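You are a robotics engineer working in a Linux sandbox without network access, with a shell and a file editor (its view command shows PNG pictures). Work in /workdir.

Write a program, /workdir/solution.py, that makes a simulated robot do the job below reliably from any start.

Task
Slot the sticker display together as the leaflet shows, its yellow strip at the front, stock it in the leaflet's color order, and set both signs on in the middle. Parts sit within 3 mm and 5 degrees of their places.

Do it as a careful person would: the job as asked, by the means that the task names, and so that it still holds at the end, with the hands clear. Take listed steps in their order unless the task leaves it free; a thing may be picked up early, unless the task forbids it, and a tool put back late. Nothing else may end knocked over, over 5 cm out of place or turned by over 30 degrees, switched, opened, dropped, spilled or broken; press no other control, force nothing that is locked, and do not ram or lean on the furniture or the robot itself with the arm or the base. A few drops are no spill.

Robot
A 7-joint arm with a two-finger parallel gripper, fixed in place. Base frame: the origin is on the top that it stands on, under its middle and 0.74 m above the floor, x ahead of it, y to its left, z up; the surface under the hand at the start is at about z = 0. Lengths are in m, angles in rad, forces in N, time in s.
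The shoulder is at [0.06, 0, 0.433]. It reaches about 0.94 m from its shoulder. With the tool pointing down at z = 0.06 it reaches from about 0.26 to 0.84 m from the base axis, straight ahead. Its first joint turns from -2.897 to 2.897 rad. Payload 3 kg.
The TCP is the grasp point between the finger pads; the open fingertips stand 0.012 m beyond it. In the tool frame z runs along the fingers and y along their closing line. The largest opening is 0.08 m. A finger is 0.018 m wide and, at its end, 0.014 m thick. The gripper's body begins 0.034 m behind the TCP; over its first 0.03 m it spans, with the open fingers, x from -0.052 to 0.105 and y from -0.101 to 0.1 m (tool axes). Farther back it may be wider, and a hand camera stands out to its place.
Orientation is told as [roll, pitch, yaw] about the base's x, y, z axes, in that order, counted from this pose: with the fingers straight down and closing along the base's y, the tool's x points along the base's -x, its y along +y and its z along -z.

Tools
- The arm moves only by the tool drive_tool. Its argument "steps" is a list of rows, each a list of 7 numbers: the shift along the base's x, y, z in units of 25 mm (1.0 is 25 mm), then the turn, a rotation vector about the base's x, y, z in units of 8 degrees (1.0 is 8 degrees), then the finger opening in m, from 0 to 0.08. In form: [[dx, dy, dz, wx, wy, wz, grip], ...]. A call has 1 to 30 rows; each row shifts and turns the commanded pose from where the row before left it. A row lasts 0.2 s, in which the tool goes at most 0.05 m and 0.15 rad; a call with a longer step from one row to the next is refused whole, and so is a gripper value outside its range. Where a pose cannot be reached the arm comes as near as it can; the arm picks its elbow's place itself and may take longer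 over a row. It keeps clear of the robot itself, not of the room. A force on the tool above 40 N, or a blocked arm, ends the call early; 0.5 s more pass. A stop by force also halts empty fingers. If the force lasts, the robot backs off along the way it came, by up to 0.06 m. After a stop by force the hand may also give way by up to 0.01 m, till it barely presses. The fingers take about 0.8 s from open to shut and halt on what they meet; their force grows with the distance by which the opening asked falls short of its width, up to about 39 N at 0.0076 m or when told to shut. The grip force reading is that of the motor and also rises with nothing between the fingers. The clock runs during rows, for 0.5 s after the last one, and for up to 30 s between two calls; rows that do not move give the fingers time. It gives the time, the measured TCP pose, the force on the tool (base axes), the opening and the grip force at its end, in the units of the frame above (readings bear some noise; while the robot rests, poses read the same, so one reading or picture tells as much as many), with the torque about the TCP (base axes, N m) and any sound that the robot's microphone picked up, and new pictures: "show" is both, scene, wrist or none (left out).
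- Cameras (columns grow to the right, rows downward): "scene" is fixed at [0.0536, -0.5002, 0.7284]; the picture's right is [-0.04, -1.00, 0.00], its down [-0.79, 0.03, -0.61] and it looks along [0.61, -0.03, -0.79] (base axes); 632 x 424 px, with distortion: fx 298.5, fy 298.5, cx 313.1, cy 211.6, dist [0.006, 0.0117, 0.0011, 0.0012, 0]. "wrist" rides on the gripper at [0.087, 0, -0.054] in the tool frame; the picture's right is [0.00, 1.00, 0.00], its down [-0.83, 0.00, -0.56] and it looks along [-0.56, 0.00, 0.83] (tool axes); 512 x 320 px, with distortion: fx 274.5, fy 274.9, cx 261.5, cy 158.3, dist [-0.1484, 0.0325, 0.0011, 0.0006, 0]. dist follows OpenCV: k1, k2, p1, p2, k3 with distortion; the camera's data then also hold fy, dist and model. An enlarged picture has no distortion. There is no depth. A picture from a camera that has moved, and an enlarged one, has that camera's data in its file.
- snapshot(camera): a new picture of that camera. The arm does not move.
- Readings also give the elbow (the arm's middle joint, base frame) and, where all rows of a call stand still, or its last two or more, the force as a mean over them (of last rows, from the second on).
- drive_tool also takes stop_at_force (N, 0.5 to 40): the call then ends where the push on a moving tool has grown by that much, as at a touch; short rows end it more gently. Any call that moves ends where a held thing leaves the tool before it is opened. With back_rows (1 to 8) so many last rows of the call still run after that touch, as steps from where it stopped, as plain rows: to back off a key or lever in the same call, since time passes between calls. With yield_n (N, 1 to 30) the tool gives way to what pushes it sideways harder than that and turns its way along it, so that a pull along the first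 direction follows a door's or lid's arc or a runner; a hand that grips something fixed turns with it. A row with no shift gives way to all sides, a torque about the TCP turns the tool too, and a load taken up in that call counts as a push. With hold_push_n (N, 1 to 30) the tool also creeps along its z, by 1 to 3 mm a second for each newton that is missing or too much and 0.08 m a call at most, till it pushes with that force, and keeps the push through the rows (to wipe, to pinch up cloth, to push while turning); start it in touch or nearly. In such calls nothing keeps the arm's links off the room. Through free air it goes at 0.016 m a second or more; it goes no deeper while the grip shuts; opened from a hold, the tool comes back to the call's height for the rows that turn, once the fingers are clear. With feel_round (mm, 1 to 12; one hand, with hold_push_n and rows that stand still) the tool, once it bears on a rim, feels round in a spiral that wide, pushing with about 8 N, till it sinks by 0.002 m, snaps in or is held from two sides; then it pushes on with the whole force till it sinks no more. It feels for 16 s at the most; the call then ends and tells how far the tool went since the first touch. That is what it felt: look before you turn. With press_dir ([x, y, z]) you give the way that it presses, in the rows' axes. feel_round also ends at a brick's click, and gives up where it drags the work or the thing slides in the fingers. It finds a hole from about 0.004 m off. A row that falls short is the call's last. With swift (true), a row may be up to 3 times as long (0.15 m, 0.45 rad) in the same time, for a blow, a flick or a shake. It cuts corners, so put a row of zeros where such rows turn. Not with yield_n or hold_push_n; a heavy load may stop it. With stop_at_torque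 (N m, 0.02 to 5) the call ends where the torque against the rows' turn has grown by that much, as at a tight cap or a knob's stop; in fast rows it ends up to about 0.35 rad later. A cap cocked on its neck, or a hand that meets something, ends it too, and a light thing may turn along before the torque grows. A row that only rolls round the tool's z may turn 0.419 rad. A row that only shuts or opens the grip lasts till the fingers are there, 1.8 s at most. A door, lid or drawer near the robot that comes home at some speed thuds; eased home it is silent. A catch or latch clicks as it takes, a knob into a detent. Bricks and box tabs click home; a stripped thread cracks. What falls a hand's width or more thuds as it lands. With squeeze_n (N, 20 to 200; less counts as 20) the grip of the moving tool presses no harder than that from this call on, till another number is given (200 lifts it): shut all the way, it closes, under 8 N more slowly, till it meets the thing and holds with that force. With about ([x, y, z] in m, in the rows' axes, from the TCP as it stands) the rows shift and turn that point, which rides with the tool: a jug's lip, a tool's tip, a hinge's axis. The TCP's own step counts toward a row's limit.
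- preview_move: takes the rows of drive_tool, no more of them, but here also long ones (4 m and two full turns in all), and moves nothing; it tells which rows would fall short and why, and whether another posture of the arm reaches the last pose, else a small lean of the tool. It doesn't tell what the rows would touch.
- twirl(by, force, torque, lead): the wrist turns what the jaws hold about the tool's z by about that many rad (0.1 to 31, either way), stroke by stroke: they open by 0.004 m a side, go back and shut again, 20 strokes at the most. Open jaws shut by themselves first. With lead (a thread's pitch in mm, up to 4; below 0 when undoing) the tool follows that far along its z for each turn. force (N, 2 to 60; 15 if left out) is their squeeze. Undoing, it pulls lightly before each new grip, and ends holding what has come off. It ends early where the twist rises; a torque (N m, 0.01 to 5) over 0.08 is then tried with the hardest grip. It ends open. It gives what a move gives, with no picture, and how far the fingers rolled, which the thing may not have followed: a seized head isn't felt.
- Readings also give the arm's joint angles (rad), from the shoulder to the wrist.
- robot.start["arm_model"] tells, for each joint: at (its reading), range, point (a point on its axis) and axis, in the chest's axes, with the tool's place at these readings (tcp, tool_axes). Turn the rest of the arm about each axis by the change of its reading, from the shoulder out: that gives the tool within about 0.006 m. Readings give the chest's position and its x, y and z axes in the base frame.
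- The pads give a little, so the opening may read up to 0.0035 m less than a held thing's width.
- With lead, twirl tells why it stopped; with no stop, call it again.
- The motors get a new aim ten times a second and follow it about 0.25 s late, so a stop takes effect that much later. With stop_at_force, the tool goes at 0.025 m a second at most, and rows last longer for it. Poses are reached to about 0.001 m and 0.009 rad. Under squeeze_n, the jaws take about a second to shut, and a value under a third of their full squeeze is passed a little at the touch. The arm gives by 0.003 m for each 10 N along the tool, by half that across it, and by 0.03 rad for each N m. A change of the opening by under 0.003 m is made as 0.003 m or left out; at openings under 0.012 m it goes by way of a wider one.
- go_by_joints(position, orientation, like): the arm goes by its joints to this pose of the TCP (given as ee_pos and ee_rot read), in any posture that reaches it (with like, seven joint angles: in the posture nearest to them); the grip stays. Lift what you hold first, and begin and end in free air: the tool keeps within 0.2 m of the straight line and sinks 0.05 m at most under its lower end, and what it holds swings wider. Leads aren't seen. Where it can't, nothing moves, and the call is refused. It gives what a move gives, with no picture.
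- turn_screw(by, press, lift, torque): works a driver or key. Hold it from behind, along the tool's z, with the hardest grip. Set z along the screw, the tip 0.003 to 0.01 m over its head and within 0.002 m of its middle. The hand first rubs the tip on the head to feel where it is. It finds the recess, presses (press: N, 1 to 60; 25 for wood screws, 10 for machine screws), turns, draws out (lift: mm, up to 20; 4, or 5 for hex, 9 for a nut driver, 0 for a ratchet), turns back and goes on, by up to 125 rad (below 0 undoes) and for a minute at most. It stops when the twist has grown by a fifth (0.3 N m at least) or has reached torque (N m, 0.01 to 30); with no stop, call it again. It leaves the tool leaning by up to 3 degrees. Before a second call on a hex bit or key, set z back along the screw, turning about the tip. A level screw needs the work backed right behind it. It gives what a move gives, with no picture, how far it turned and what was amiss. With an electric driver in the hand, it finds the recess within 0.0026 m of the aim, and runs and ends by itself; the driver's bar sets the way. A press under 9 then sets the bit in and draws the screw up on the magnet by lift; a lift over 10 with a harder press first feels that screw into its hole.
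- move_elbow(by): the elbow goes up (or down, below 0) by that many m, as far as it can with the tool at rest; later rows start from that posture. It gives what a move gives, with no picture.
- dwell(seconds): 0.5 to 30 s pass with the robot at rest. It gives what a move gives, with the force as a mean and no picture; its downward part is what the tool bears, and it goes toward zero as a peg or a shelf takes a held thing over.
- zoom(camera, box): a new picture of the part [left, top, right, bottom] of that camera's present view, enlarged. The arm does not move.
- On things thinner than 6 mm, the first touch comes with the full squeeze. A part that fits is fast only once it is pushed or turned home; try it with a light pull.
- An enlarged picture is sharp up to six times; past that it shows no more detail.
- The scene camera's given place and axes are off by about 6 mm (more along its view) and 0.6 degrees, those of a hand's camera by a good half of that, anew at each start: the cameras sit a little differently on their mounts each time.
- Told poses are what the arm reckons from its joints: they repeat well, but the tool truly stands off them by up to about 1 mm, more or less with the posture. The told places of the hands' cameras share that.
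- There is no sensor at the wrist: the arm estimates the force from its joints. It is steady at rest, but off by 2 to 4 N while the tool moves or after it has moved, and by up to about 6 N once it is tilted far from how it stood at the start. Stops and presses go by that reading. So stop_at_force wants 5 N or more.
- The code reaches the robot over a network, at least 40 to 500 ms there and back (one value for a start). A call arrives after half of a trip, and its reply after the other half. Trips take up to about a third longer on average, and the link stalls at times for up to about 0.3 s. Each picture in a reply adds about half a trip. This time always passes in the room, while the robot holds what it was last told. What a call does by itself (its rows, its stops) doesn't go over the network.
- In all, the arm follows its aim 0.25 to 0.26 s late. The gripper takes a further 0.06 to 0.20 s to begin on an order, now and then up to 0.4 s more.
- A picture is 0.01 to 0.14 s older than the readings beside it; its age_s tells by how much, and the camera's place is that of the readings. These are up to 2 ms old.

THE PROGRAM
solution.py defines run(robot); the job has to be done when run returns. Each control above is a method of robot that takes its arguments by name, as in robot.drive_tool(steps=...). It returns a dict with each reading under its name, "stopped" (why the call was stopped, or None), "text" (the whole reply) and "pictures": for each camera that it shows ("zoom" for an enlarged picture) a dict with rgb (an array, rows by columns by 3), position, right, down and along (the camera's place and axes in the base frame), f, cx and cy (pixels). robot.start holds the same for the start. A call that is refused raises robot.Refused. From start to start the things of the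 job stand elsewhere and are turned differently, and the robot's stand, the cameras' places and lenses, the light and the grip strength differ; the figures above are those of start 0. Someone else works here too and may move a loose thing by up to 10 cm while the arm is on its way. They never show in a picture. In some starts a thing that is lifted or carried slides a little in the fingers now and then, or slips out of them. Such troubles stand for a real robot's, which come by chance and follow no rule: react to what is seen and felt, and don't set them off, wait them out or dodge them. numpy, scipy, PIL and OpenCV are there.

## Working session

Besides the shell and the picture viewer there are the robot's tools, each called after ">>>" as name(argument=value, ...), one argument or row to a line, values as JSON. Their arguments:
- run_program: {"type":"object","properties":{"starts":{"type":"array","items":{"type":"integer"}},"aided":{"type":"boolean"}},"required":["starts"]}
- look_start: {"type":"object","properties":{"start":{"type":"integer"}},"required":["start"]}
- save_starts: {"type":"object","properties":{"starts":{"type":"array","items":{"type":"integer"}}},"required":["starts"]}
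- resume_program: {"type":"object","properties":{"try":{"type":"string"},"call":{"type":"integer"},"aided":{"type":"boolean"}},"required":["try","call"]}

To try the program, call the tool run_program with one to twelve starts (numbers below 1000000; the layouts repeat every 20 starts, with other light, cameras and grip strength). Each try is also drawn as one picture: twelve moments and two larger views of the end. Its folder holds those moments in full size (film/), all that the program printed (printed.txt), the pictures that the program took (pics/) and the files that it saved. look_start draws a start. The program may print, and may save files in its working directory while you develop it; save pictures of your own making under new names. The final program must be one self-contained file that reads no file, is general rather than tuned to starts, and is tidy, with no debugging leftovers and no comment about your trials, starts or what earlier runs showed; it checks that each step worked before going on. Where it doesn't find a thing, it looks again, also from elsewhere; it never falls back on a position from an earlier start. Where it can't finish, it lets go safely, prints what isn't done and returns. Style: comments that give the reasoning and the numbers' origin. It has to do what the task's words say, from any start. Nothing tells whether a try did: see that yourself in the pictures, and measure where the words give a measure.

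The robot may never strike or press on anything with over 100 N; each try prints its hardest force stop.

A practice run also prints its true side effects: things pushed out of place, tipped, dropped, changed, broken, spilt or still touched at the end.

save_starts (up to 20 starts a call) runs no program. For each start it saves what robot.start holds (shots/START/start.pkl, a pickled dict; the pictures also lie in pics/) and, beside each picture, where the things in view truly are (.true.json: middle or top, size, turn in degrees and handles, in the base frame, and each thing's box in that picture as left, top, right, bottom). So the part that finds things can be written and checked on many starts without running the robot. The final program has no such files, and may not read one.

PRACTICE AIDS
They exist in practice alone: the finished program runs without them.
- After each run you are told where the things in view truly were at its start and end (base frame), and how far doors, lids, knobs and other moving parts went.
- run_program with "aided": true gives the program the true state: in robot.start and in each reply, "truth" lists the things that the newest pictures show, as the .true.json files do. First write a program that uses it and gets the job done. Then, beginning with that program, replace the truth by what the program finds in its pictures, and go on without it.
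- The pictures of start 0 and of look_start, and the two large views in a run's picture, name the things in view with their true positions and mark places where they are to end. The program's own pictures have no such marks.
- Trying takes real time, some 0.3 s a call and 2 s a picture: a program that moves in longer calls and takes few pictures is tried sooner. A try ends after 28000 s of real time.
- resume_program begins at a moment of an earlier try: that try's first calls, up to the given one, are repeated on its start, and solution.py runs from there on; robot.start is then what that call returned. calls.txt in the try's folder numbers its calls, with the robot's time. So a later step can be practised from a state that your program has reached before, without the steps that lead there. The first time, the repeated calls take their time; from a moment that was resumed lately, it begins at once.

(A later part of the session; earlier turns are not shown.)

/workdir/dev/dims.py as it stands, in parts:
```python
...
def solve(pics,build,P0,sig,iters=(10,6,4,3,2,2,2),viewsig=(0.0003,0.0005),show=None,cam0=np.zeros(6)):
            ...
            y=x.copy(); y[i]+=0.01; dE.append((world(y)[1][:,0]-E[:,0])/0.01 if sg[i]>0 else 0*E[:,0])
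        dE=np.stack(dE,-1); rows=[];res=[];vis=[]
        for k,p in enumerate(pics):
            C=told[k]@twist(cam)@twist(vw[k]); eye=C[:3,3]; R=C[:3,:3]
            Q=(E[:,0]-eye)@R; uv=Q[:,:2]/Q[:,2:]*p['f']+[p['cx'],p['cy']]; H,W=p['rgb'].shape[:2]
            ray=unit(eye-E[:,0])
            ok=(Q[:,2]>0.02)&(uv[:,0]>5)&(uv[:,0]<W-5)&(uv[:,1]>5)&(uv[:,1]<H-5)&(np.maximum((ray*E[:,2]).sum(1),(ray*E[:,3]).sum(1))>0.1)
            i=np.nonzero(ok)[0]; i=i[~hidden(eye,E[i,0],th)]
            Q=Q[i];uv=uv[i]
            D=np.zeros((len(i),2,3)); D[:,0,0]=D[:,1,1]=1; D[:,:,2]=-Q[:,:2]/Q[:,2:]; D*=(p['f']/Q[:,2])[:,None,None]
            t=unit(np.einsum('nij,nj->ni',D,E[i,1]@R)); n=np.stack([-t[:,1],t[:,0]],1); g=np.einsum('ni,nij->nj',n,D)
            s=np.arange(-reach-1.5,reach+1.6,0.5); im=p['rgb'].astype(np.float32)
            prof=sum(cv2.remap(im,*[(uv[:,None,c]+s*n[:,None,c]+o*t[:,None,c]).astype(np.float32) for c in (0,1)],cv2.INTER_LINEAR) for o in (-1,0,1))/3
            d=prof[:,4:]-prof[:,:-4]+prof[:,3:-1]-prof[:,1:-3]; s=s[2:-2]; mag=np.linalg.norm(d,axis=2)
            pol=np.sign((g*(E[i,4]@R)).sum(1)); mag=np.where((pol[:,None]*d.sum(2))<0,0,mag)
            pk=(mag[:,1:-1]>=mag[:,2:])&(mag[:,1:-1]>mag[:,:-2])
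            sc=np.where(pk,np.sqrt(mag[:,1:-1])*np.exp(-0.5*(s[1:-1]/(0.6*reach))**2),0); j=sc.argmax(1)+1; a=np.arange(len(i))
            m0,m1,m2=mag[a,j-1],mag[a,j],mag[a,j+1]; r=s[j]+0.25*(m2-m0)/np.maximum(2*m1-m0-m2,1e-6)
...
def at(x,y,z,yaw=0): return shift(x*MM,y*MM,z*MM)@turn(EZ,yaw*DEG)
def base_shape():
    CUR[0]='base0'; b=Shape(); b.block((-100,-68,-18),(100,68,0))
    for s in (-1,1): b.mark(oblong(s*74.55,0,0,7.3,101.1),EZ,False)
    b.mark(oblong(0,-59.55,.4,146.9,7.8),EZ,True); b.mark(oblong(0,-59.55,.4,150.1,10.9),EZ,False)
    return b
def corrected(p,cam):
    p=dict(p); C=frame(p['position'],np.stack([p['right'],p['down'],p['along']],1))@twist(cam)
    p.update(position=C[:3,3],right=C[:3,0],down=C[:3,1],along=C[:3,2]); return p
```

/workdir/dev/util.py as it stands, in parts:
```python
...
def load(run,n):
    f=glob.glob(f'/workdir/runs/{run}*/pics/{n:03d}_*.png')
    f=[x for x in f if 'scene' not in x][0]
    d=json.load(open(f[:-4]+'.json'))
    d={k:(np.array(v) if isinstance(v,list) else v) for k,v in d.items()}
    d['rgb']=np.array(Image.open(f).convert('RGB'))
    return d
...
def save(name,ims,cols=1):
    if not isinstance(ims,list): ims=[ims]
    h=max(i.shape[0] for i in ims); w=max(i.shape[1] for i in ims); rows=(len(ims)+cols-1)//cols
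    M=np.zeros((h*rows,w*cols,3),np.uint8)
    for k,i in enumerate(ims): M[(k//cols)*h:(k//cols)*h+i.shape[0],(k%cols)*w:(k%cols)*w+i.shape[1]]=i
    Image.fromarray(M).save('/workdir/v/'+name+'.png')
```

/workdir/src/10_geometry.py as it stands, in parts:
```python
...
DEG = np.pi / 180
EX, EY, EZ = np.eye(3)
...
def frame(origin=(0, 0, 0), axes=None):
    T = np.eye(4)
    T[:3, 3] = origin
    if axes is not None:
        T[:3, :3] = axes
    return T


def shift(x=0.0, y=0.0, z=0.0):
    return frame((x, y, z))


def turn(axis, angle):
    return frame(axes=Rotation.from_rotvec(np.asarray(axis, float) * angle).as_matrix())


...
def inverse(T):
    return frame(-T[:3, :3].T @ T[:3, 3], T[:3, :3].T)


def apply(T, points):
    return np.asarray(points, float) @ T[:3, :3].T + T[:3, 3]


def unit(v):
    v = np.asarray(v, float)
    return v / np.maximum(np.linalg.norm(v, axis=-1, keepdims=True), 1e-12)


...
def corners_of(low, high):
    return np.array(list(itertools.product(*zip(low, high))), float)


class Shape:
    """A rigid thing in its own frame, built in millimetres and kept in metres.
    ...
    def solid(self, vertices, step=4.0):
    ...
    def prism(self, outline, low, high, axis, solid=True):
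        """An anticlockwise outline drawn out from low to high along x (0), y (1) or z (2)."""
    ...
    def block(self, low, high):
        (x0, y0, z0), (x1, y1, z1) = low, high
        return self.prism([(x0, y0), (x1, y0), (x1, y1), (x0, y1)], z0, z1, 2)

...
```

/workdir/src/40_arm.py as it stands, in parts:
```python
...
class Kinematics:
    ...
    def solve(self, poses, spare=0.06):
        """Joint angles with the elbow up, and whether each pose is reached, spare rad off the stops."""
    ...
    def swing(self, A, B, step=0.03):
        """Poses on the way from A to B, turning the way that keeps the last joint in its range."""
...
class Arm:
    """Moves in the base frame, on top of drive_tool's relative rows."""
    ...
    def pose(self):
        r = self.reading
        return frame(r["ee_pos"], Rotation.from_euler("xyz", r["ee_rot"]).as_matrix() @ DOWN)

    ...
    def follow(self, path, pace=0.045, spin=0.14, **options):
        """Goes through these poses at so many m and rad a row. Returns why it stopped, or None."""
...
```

View /workdir/v/a.png

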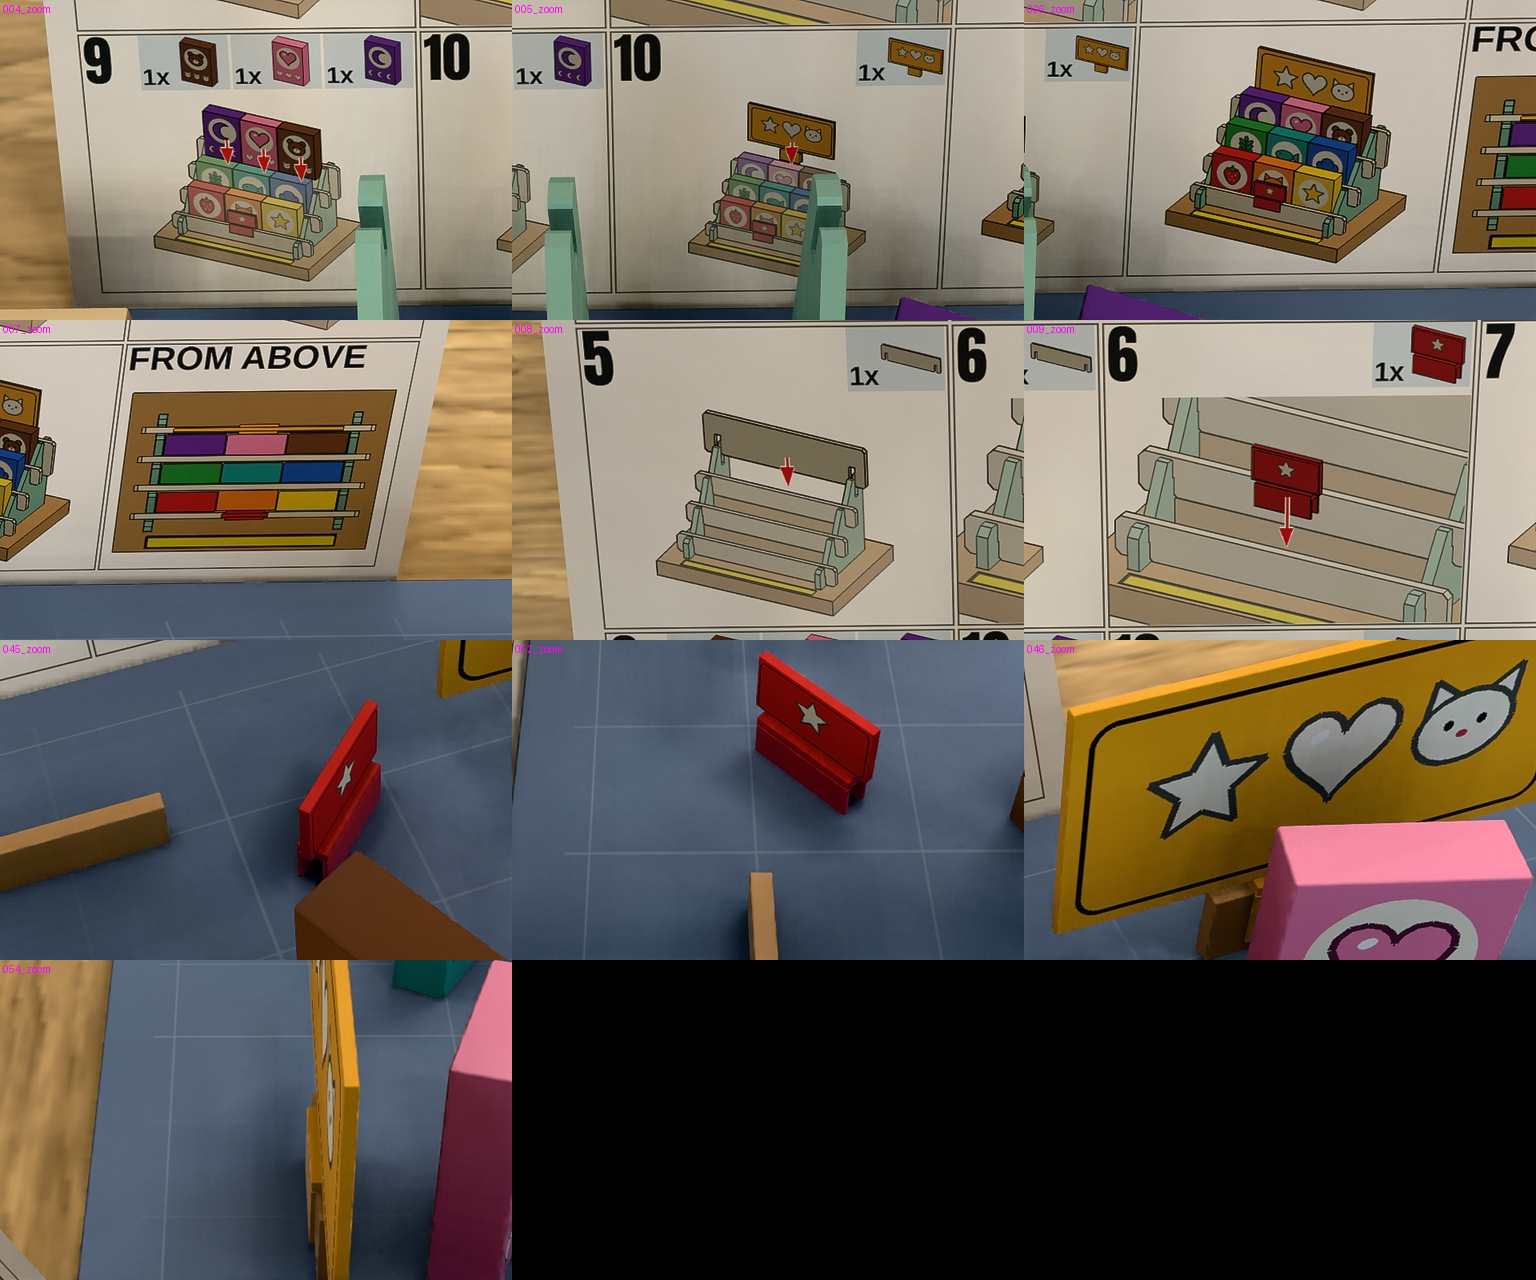

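```bash
cd /workdir && cat > dev/ex2.py <<'EOF'
import pickle
def run(robot):
    A=Arm(robot); w=robot.start['pictures']['wrist']
    cam=inverse(A.pose)@frame(w['position'],np.stack([w['right'],w['down'],w['along']],1))
    th={t['name']:t for t in robot.start['truth']}
    bp=th['back panel']; yaw=np.round(bp['yaw']/45)*45*DEG
    B=frame(bp['centre'])@turn(EZ,yaw)@shift(0.25,-0.045,-0.005)
    def look(target,dist,az,el):
        al=np.array([np.cos(az)*np.cos(el),np.sin(az)*np.cos(el),-np.sin(el)]); right=np.array([-np.sin(az),np.cos(az),0])
        C=frame(target,np.stack([right,np.cross(al,right),al],1))@shift(0,0,-dist)
        return C@inverse(cam)
    out={'B':B,'cam':cam}
    p=A.pose.copy(); p[2,3]=max(p[2,3],0.34); A.follow([p])
    def shot(key,P,d,az,el,half):
        T=look(apply(B,P),d,yaw+az*DEG,el*DEG)
        path=A.chain.swing(A.pose,T); q,ok=A.chain.solve(path)
        if not ok.all(): print('skip',key,az); return
        A.follow(path); h=min(half/d*274,250)
        z=robot.zoom(camera='wrist',box=[int(x) for x in (261-h,158-h*.625,261+h,158+h*.625)]); out.setdefault(key,[]).append(z['pictures']['zoom'])
    for az,el in ((90,50),(0,56),(-90,70),(180,70)): shot('base',(0,0,0),0.28,az,el,0.14)
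    for az,el in ((90,38),(30,45),(130,48),(0,55),(55,40)): shot('red',(0.02,0.137,0.0),0.26,az,el,0.042)
    for az,el in ((90,35),(60,40),(10,50),(170,62)):
        shot('head',(0.235,0.145,0.025),0.28,az,el,0.09); shot('head',(0.235,0.145,-0.005),0.28,az,el,0.042)
    for az,el in ((90,45),(50,50)): shot('leaf',(0,0.27,0.1),0.5,az,el,0.4)
    shot('leaf',(0.15,0.22,0.02),0.36,90,45,0.08)
    for az,el in ((110,60),(160,70)): shot('slab',(-0.3,0.25,0.05),0.4,az,el,0.4)
    pickle.dump(out,open('survey.pkl','wb'))
EOF
cat src/10_geometry.py src/40_arm.py dev/ex2.py > solution.py
```

```text
(no output)
```

>>> run_program(
  starts=[15],
  aided=true,
)

```text
start 15: the program ran to its end; ended at 69 s after 42 calls; force stops 0; side effects: none; picture: runs/011_start15/film.png
truly, at the start (base frame, m): low step middle [0.269, 0.085, 0.021], turned 45.0 degrees; high step middle [0.226, 0.127, 0.033], turned 45.0 degrees; stepped side middle [0.345, 0.206, 0.06], turned 45.0 degrees; stepped side middle [0.391, 0.252, 0.06], turned 45.0 degrees; slotted rail middle [0.428, -0.074, 0.02], turned 45.0 degrees; slotted rail middle [0.389, -0.035, 0.02], turned 45.0 degrees; slotted rail middle [0.35, 0.003, 0.02], turned 45.0 degrees; back panel middle [0.311, 0.042, 0.032], turned 45.0 degrees; red sticker box middle [0.585, 0.355, 0.041], turned -14.0 degrees; orange sticker box middle [0.677, 0.148, 0.041], turned 97.0 degrees; yellow sticker box middle [0.675, 0.537, 0.041], turned -43.0 degrees; green sticker box middle [0.82, 0.281, 0.041], turned 57.0 degrees; teal sticker box middle [0.512, 0.42, 0.041], turned 32.0 degrees; blue sticker box middle [0.682, 0.247, 0.041], turned 155.0 degrees; purple sticker box middle [0.62, 0.121,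 0.041], turned -40.0 degrees; pink sticker box middle [0.743, 0.416, 0.041], turned 148.0 degrees
truly, at the end (base frame, m): low step middle [0.269, 0.085, 0.021], turned 45.0 degrees; high step middle [0.226, 0.127, 0.033], turned 45.0 degrees; stepped side middle [0.345, 0.206, 0.06], turned 45.0 degrees; stepped side middle [0.391, 0.252, 0.06], turned 45.0 degrees; slotted rail middle [0.428, -0.074, 0.02], turned 45.0 degrees; slotted rail middle [0.389, -0.035, 0.02], turned 45.0 degrees; slotted rail middle [0.35, 0.003, 0.02], turned 45.0 degrees; back panel middle [0.311, 0.042, 0.032], turned 45.0 degrees; red sticker box middle [0.585, 0.355, 0.041], turned -14.0 degrees; orange sticker box middle [0.677, 0.148, 0.041], turned 97.0 degrees; yellow sticker box middle [0.675, 0.537, 0.041], turned -43.0 degrees; green sticker box middle [0.82, 0.281, 0.041], turned 57.0 degrees; teal sticker box middle [0.512, 0.42, 0.041], turned 32.0 degrees; blue sticker box middle [0.682, 0.247, 0.041], turned 155.0 degrees; purple sticker box middle [0.62, 0.121, 0.041], turned -40.0 degrees; pink sticker box middle [0.743, 0.416, 0.041], turned 148.0 degrees
skip slab 110
skip slab 160
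```

```bash
cd /workdir && python3 - <<'EOF'
import sys; sys.path.insert(0,'dev')
from util import *
s=pickle.load(open('runs/011_start15/survey.pkl','rb'))
save('a',[p['rgb'][::-1,::-1] for p in s['red']+s['head']+s['leaf']],4)
EOF
```

```text
(no output)
```

View /workdir/v/a.png

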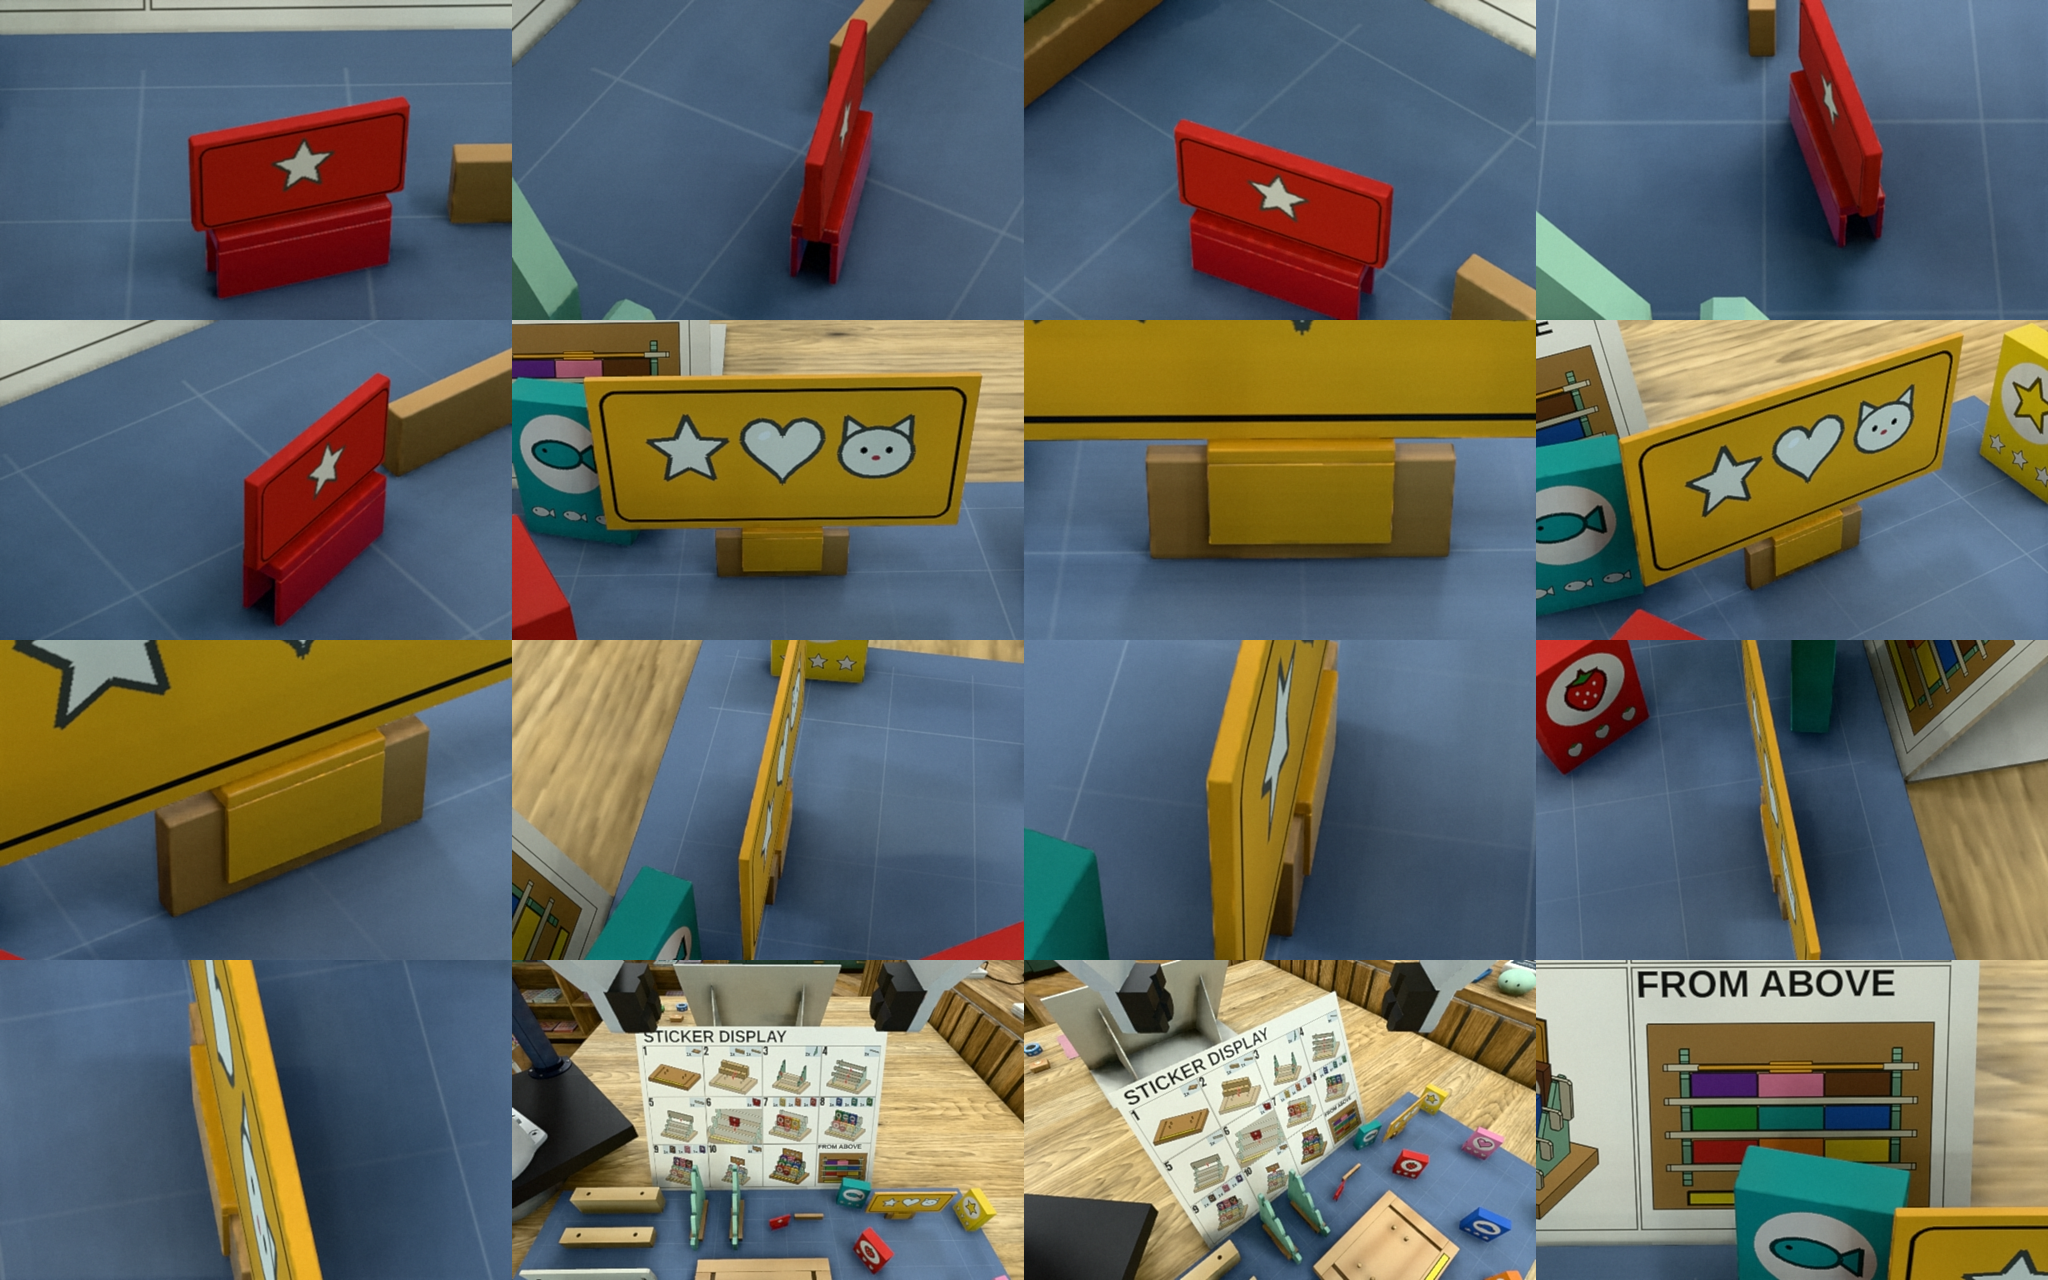

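```bash
cd /workdir && cat > /tmp/f1.py <<'EOF'
exec(open('/workdir/dev/dims.py').read())
s=pickle.load(open('runs/011_start15/survey.pkl','rb'))
B0=s['B']
def build(P): return [(base_shape(),B0@at(P['x'],P['y'],P['z'],P['a']))]
P,cam=solve(s['base'],build,dict(x=0,y=0,z=0,a=0),{'*':5})
B=B0@at(P['x'],P['y'],P['z'],P['a']); print(B.round(4))
pickle.dump((B,cam),open('/tmp/c15b.pkl','wb'))
def tri(pics,obs):
    M=np.zeros((3,3)); b=np.zeros(3)
    for k,(u,v) in obs.items():
        p=corrected(pics[k],cam); d=unit(p['along']+p['right']*(511-u-p['cx'])/p['f']+p['down']*(319-v-p['cy'])/p['f'])
        N=np.eye(3)-np.outer(d,d); M+=N; b+=N@p['position']
    return (apply(inverse(B),np.linalg.solve(M,b))*1000).round(1)
R=s['red']
print('A',tri(R,{0:(191,141),2:(151,127),4:(256,167)}),'B',tri(R,{0:(409,103),2:(367,192),4:(388,60)}),'C',tri(R,{0:(219,296),2:(168,268),4:(280,304)}),'D',tri(R,{0:(389,262),4:(384,200)}),'E',tri(R,{0:(208,272),4:(246,287)}))
H=s['head']
print('TL',tri(H,{0:(73,61),2:(86,122),4:(238,222)}),'TR',tri(H,{0:(469,59),2:(427,18)}),'BL',tri(H,{0:(96,209),2:(110,267)}),'BR',tri(H,{0:(446,204),2:(405,150)}))
print('foot BL',tri(H,{1:(186,225),3:(230,243)}),'BR',tri(H,{1:(368,223),3:(381,182)}),'stand BL',tri(H,{1:(126,238),3:(174,275)}),'BR',tri(H,{1:(425,235),3:(423,183)}),'TL',tri(H,{1:(123,141),3:(170,187)}))
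L=s['leaf']
print('leaf TL',tri(L,{0:(123,67),1:(90,143)}),'TR',tri(L,{0:(375,67),1:(313,32)}),'BL',tri(L,{0:(140,229),1:(193,304)}))
print('slab',tri(L,{0:(126,175),1:(135,244)}))
EOF
python3 /tmp/f1.py
```

```text
median res 0.12 7009 cam [ 0.53 -2.24 -0.93 -7.21 -3.4   5.84]
views [0.03 0.07 0.11 0.31 0.09 0.18]
x=0.01(0.19), y=0.20(0.20), z=-0.53(1.33), a=0.04(0.23)
[[ 0.7066 -0.7076  0.      0.5195]
 [ 0.7076  0.7066  0.      0.1871]
 [ 0.      0.      1.      0.0265]
 [ 0.      0.      0.      1.    ]]
A [ 10.9 121.2  13.5] B [ 45.4 131.6  13. ] C [ 14.7 119.1 -16.9] D [ 43.5 127.3 -15.6] E [ 12.8 126.1 -17.4]
TL [175.4 138.7  67.1] TR [305.3 139.6  65.5] BL [175.4 139.7   4.5] BR [305.8 140.    4.2]
foot BL [225.1 136.1 -13.3] BR [255.3 136.7 -13.6] stand BL [215.1 137.  -16.6] BR [264.8 137.2 -17.4] TL [215.2 137.4   2.4]
leaf TL [-207.7  338.6  237. ] TR [204.4 339.7 242.6] BL [-206.   176.7    4. ]
slab [-238.1  283.    51.6]
```

```bash
cd /workdir && cat > /tmp/f2.py <<'EOF'
exec(open('/workdir/dev/dims.py').read())
s=pickle.load(open('runs/011_start15/survey.pkl','rb')); B,cam=pickle.load(open('/tmp/c15b.pkl','rb'))
def sign(P,name):
    CUR[0]=name; b=Shape()
    o,i,L=P['out']/2,P['inn']/2,P['L']/2
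    b.prism([(-o,0),(-i,0),(-i,P['leg']),(i,P['leg']),(i,0),(o,0),(o,P['foot']),(-o,P['foot'])],-L,L,0,solid=False)
    for y0,y1,z0 in ((-o,-i,0),(i,o,0),(-i,i,P['leg'])): b.solid(corners_of((-L,y0,z0),(L,y1,P['foot'])))
    b.block((-P['W']/2,-P['t']/2,P['z0']),(P['W']/2,P['t']/2,P['z1']))
    return b
def build(P): return [(base_shape(),B),(sign(P,'r'),B@at(P['x'],P['y'],P['z'],P['a']))]
P,c=solve(s['red']+s['base'],build,dict(x=28.1,y=126.8,z=-17.6,a=16.5,out=8.6,inn=5.8,L=30,leg=12,foot=14,W=36,t=3,z0=14,z1=31),{'*':2},cam0=cam,iters=(6,5,4,3,2,2,2),show='a')
def build(P):
    CUR[0]='st'; st=Shape().block((-P['sl']/2,-P['st']/2,0),(P['sl']/2,P['st']/2,P['sh']))
    return [(base_shape(),B),(sign(P,'h'),B@at(P['x'],P['y'],P['z'],P['a'])@turn(EX,P['r']*DEG)),(st,B@at(P['sx'],P['sy'],P['sz'],0))]
P,c=solve(s['head']+s['base'],build,dict(x=240.2,y=140.3,z=-13.6,a=0,r=0,out=8.6,inn=5.8,L=30,leg=16,foot=18,W=130,t=3,z0=18,z1=80,sl=50,st=5,sh=20,sx=240,sy=140,sz=-17.6),{'*':2},cam0=cam,iters=(6,5,4,3,2,2,2),show='b')
EOF
python3 /tmp/f2.py; python3 -c "
from PIL import Image
a=Image.open('/workdir/v/a.png').crop((0,0,1536,640)); b=Image.open('/workdir/v/b.png').crop((0,0,1536,960)); m=Image.new('RGB',(1536,1600)); m.paste(a,(0,0)); m.paste(b,(0,640)); m.save('/workdir/v/c.png')"
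```

```text
median res 0.14 9234 cam [ 0.38 -2.26 -0.91 -7.14 -3.    6.02]
views [0.22 0.25 0.13 0.27 0.24 0.2 ]
x=28.01(0.08), y=127.22(0.10), z=-17.40(0.17), a=16.03(0.06), out=7.88(0.05), inn=5.57(0.08), L=29.81(0.07), leg=12.39(0.27), foot=12.48(0.06), W=35.66(0.07), t=2.78(0.03), z0=13.95(0.07), z1=30.56(0.07)
median res 0.13 10427 cam [ 0.35 -2.2  -0.93 -7.03 -3.23  6.06]
views [0.25 0.24 0.19 0.28 0.26 0.33]
x=240.23(0.15), y=140.39(0.18), z=-13.49(0.30), a=0.08(0.04), r=0.15(0.08), out=8.30(0.17), inn=6.09(0.20), L=29.94(0.07), leg=15.97(0.21), foot=18.50(0.06), W=129.85(0.17), t=2.85(0.02), z0=19.12(0.08), z1=80.68(0.13), sl=49.87(0.08), st=4.99(0.10), sh=19.54(0.07), sx=240.24(0.15), sy=140.04(0.16), sz=-17.43(0.31)
```

View /workdir/v/c.png

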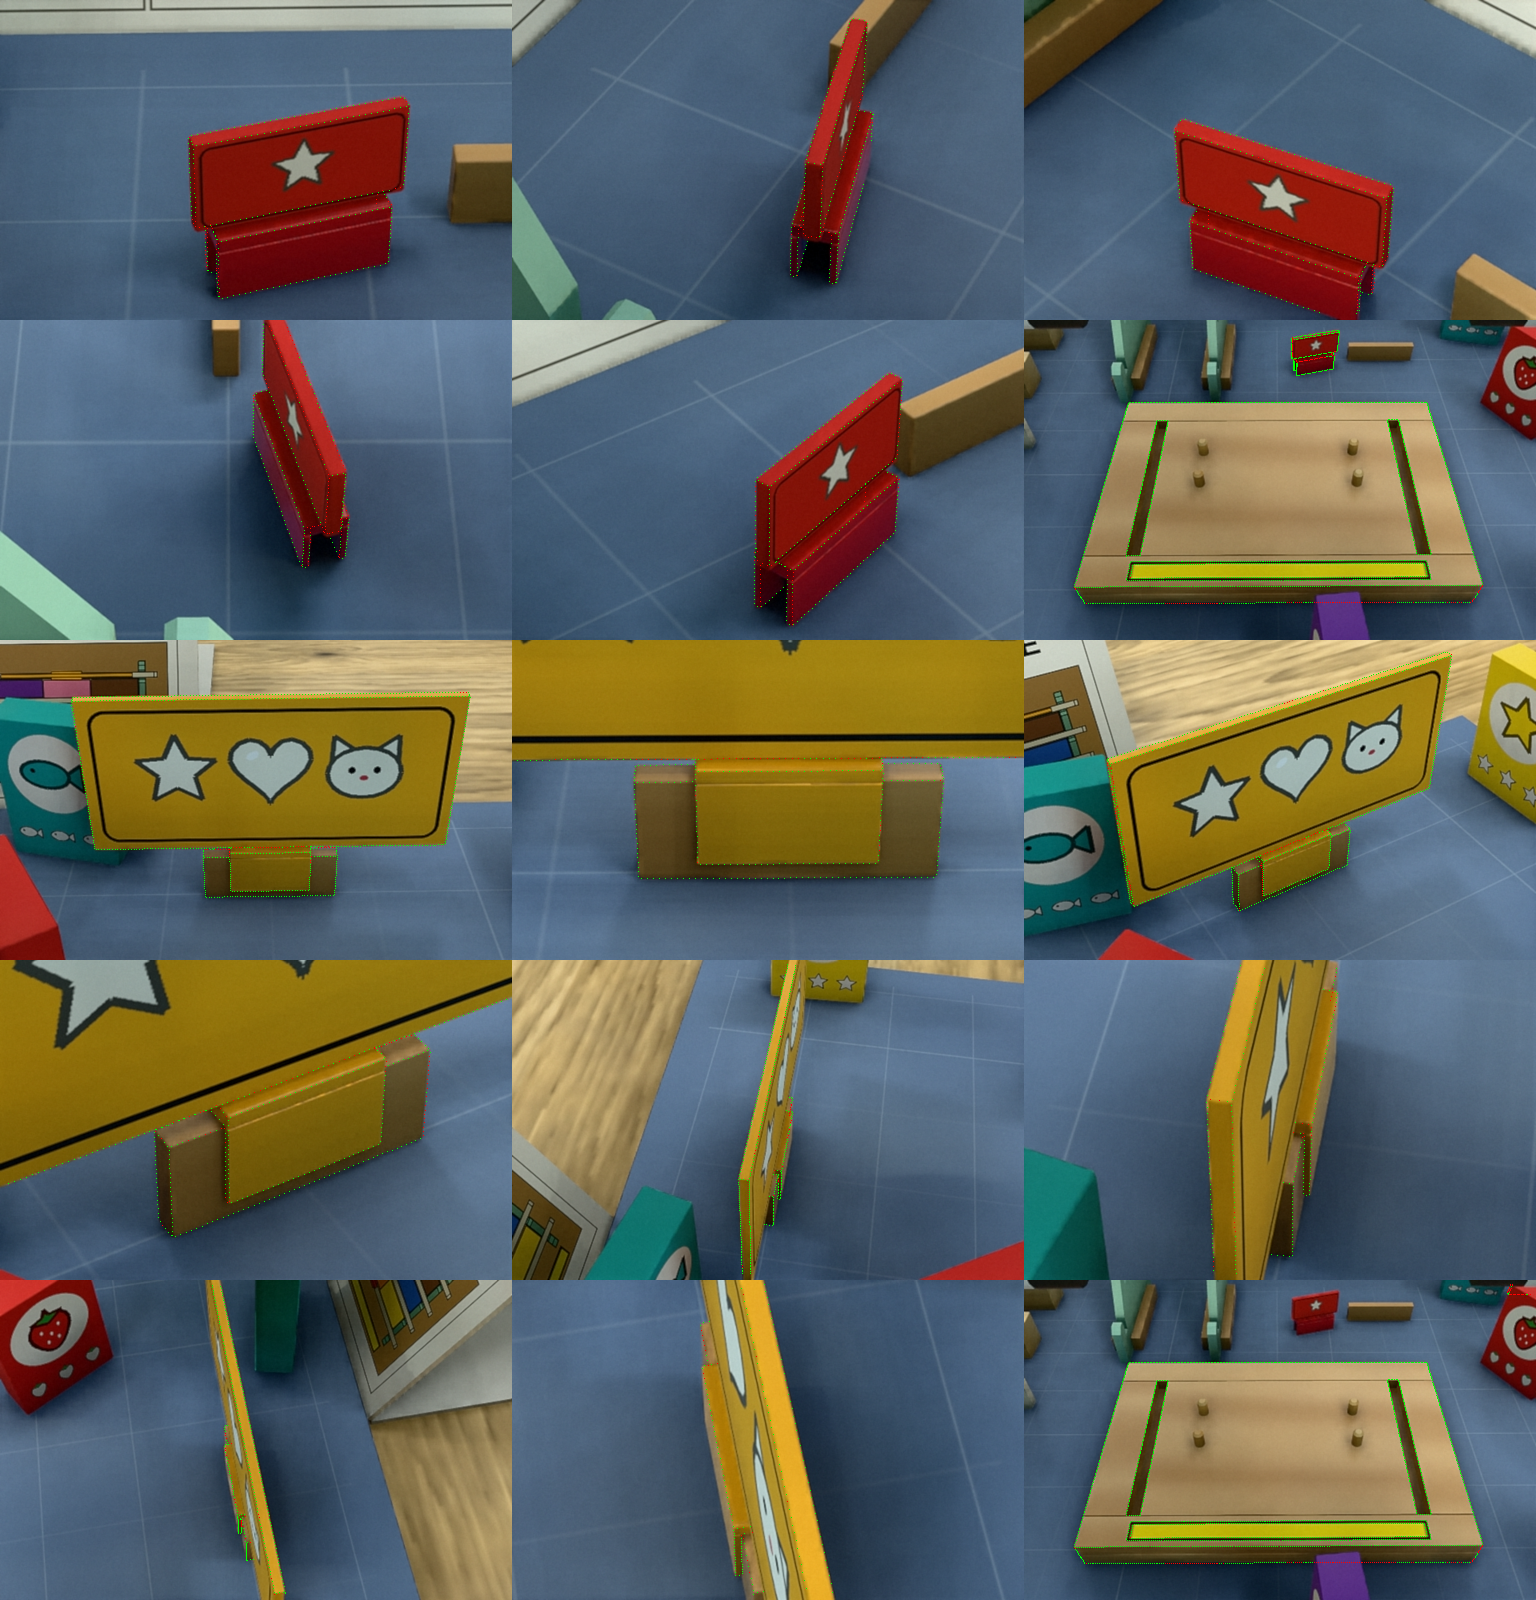

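```bash
cd /workdir
cat > /tmp/col.py <<'EOF'
exec(open('/workdir/dev/dims.py').read())
import glob
out={}
for f in sorted(glob.glob('runs/010_*/survey.pkl')+glob.glob('runs/009_start2/survey.pkl')):
    s=pickle.load(open(f,'rb')); B=s['B']
    def build(P): return [(base_shape(),B@at(P['x'],P['y'],P['z'],P['a']))]
    import io,contextlib
    with contextlib.redirect_stdout(io.StringIO()):
        P,cam=solve(s['views'],build,dict(x=0,y=0,z=0,a=0),{'*':0.5})
    print(f,(cam*1000).round(1))
    s['camfix']=cam; s['name']=f.split('/')[1]
    th={}
    for tr in s['truth']:
        for t in tr or []: th[(t['name'],tuple(t['centre']))]=t
    s['things']=list(th.values())
    out[s['name']]=s
pickle.dump(out,open('/tmp/surveys.pkl','wb'))
ims=[s['views'][k]['rgb'][::-1,::-1] for s in out.values() for k in (2,5) if k<len(s['views'])]
save('a',ims,4)
EOF
python3 /tmp/col.py
```

```text
Traceback (most recent call last):
  File "/tmp/col.py", line 9, in <module>
    P,cam=solve(s['views'],build,dict(x=0,y=0,z=0,a=0),{'*':0.5})
          ~~~~~^^^^^^^^^^^^^^^^^^^^^^^^^^^^^^^^^^^^^^^^^^^^^^^^^^
  File "<string>", line 50, in solve
  File "<string>", line 50, in <genexpr>
cv2.error: OpenCV(4.12.0) /io/opencv/modules/imgproc/src/imgwarp.cpp:1703: error: (-215:Assertion failed) !_map1.empty() in function 'remap'
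```

View /workdir/v/a.png

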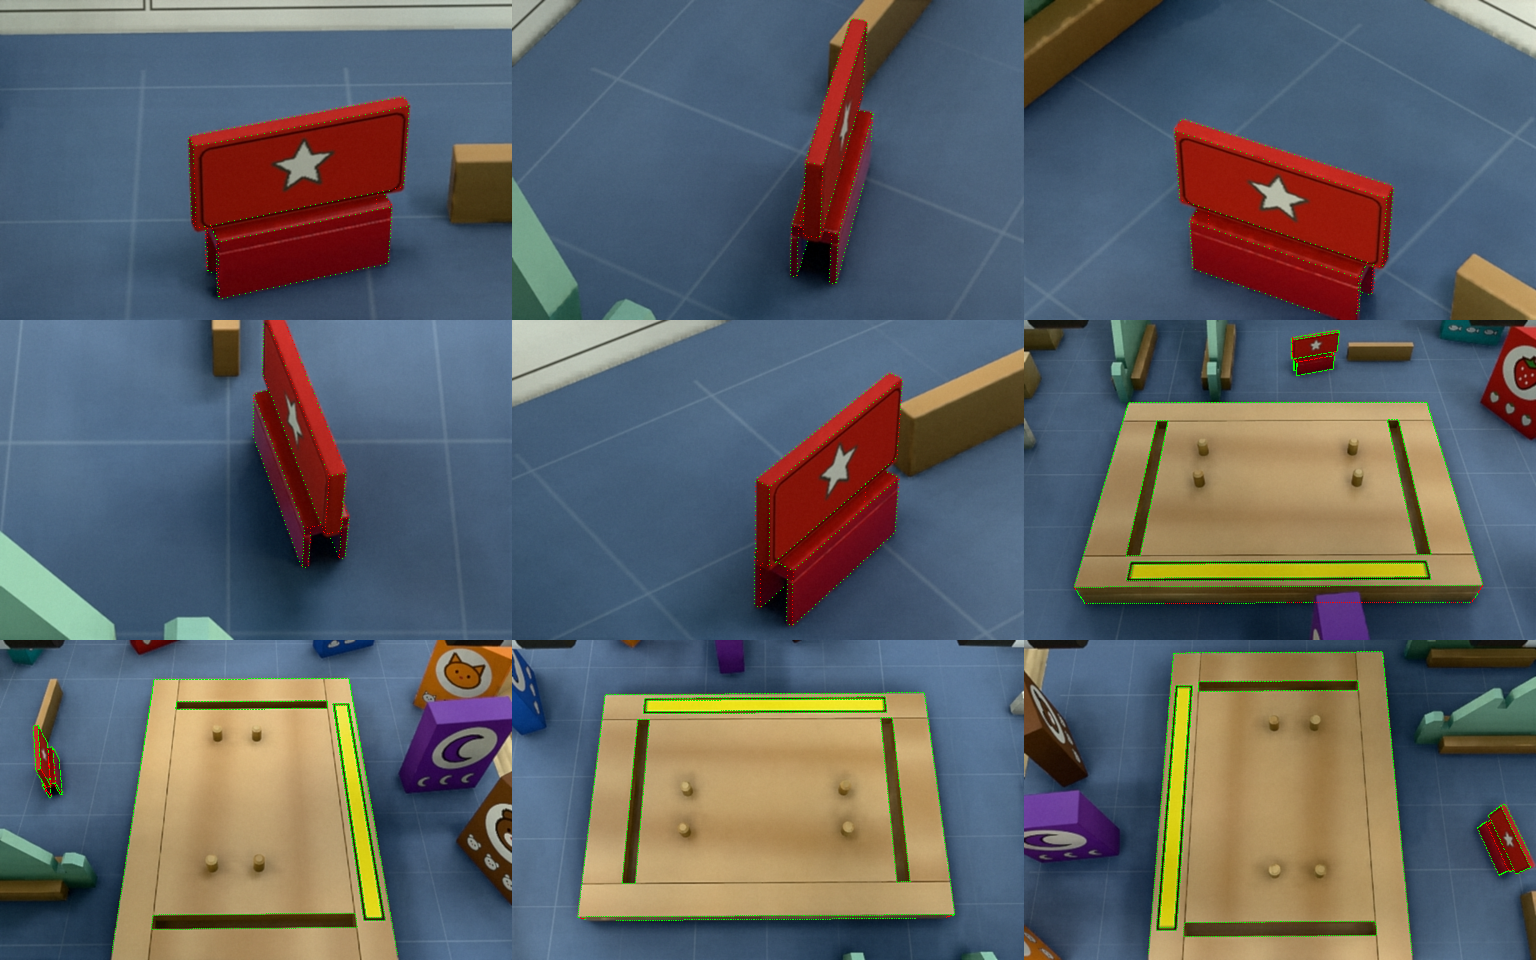

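```bash
cd /workdir && python3 - <<'EOF'
s=open('dev/dims.py').read()
s=s.replace("            Q=Q[i];uv=uv[i]\n","            if len(i)==0: vis.append((uv[i],uv[i],i,i)); continue\n            Q=Q[i];uv=uv[i]\n")
open('dev/dims.py','w').write(s)
EOF
python3 /tmp/col.py
```

```text
runs/009_start2/survey.pkl [ 4.4  0.5 -2.4  2.8 -4.6  3.9]
runs/010_start15/survey.pkl [ 0.5 -1.7 -1.5 -6.3 -2.7  6.3]
runs/010_start21/survey.pkl [ 3.4 -0.2 -4.4 -4.6 -1.3  6.8]
runs/010_start27/survey.pkl [ 5.9  0.2  4.7  4.3 -3.6 -0. ]
runs/010_start28/survey.pkl [-0.4  0.6 -2.3 -1.3 -0.6  3.7]
runs/010_start30/survey.pkl [-3.2  0.3  1.1  1.2 -1.2 -2.7]
runs/010_start31/survey.pkl [ 0.6 -2.1  2.9 -3.5 -7.1 -1.9]
runs/010_start33/survey.pkl [-0.6 -0.5  2.3  2.3  2.4 -0.6]
runs/010_start37/survey.pkl [ 3.8  0.3 -0.3  2.6  3.2 -4.4]
```

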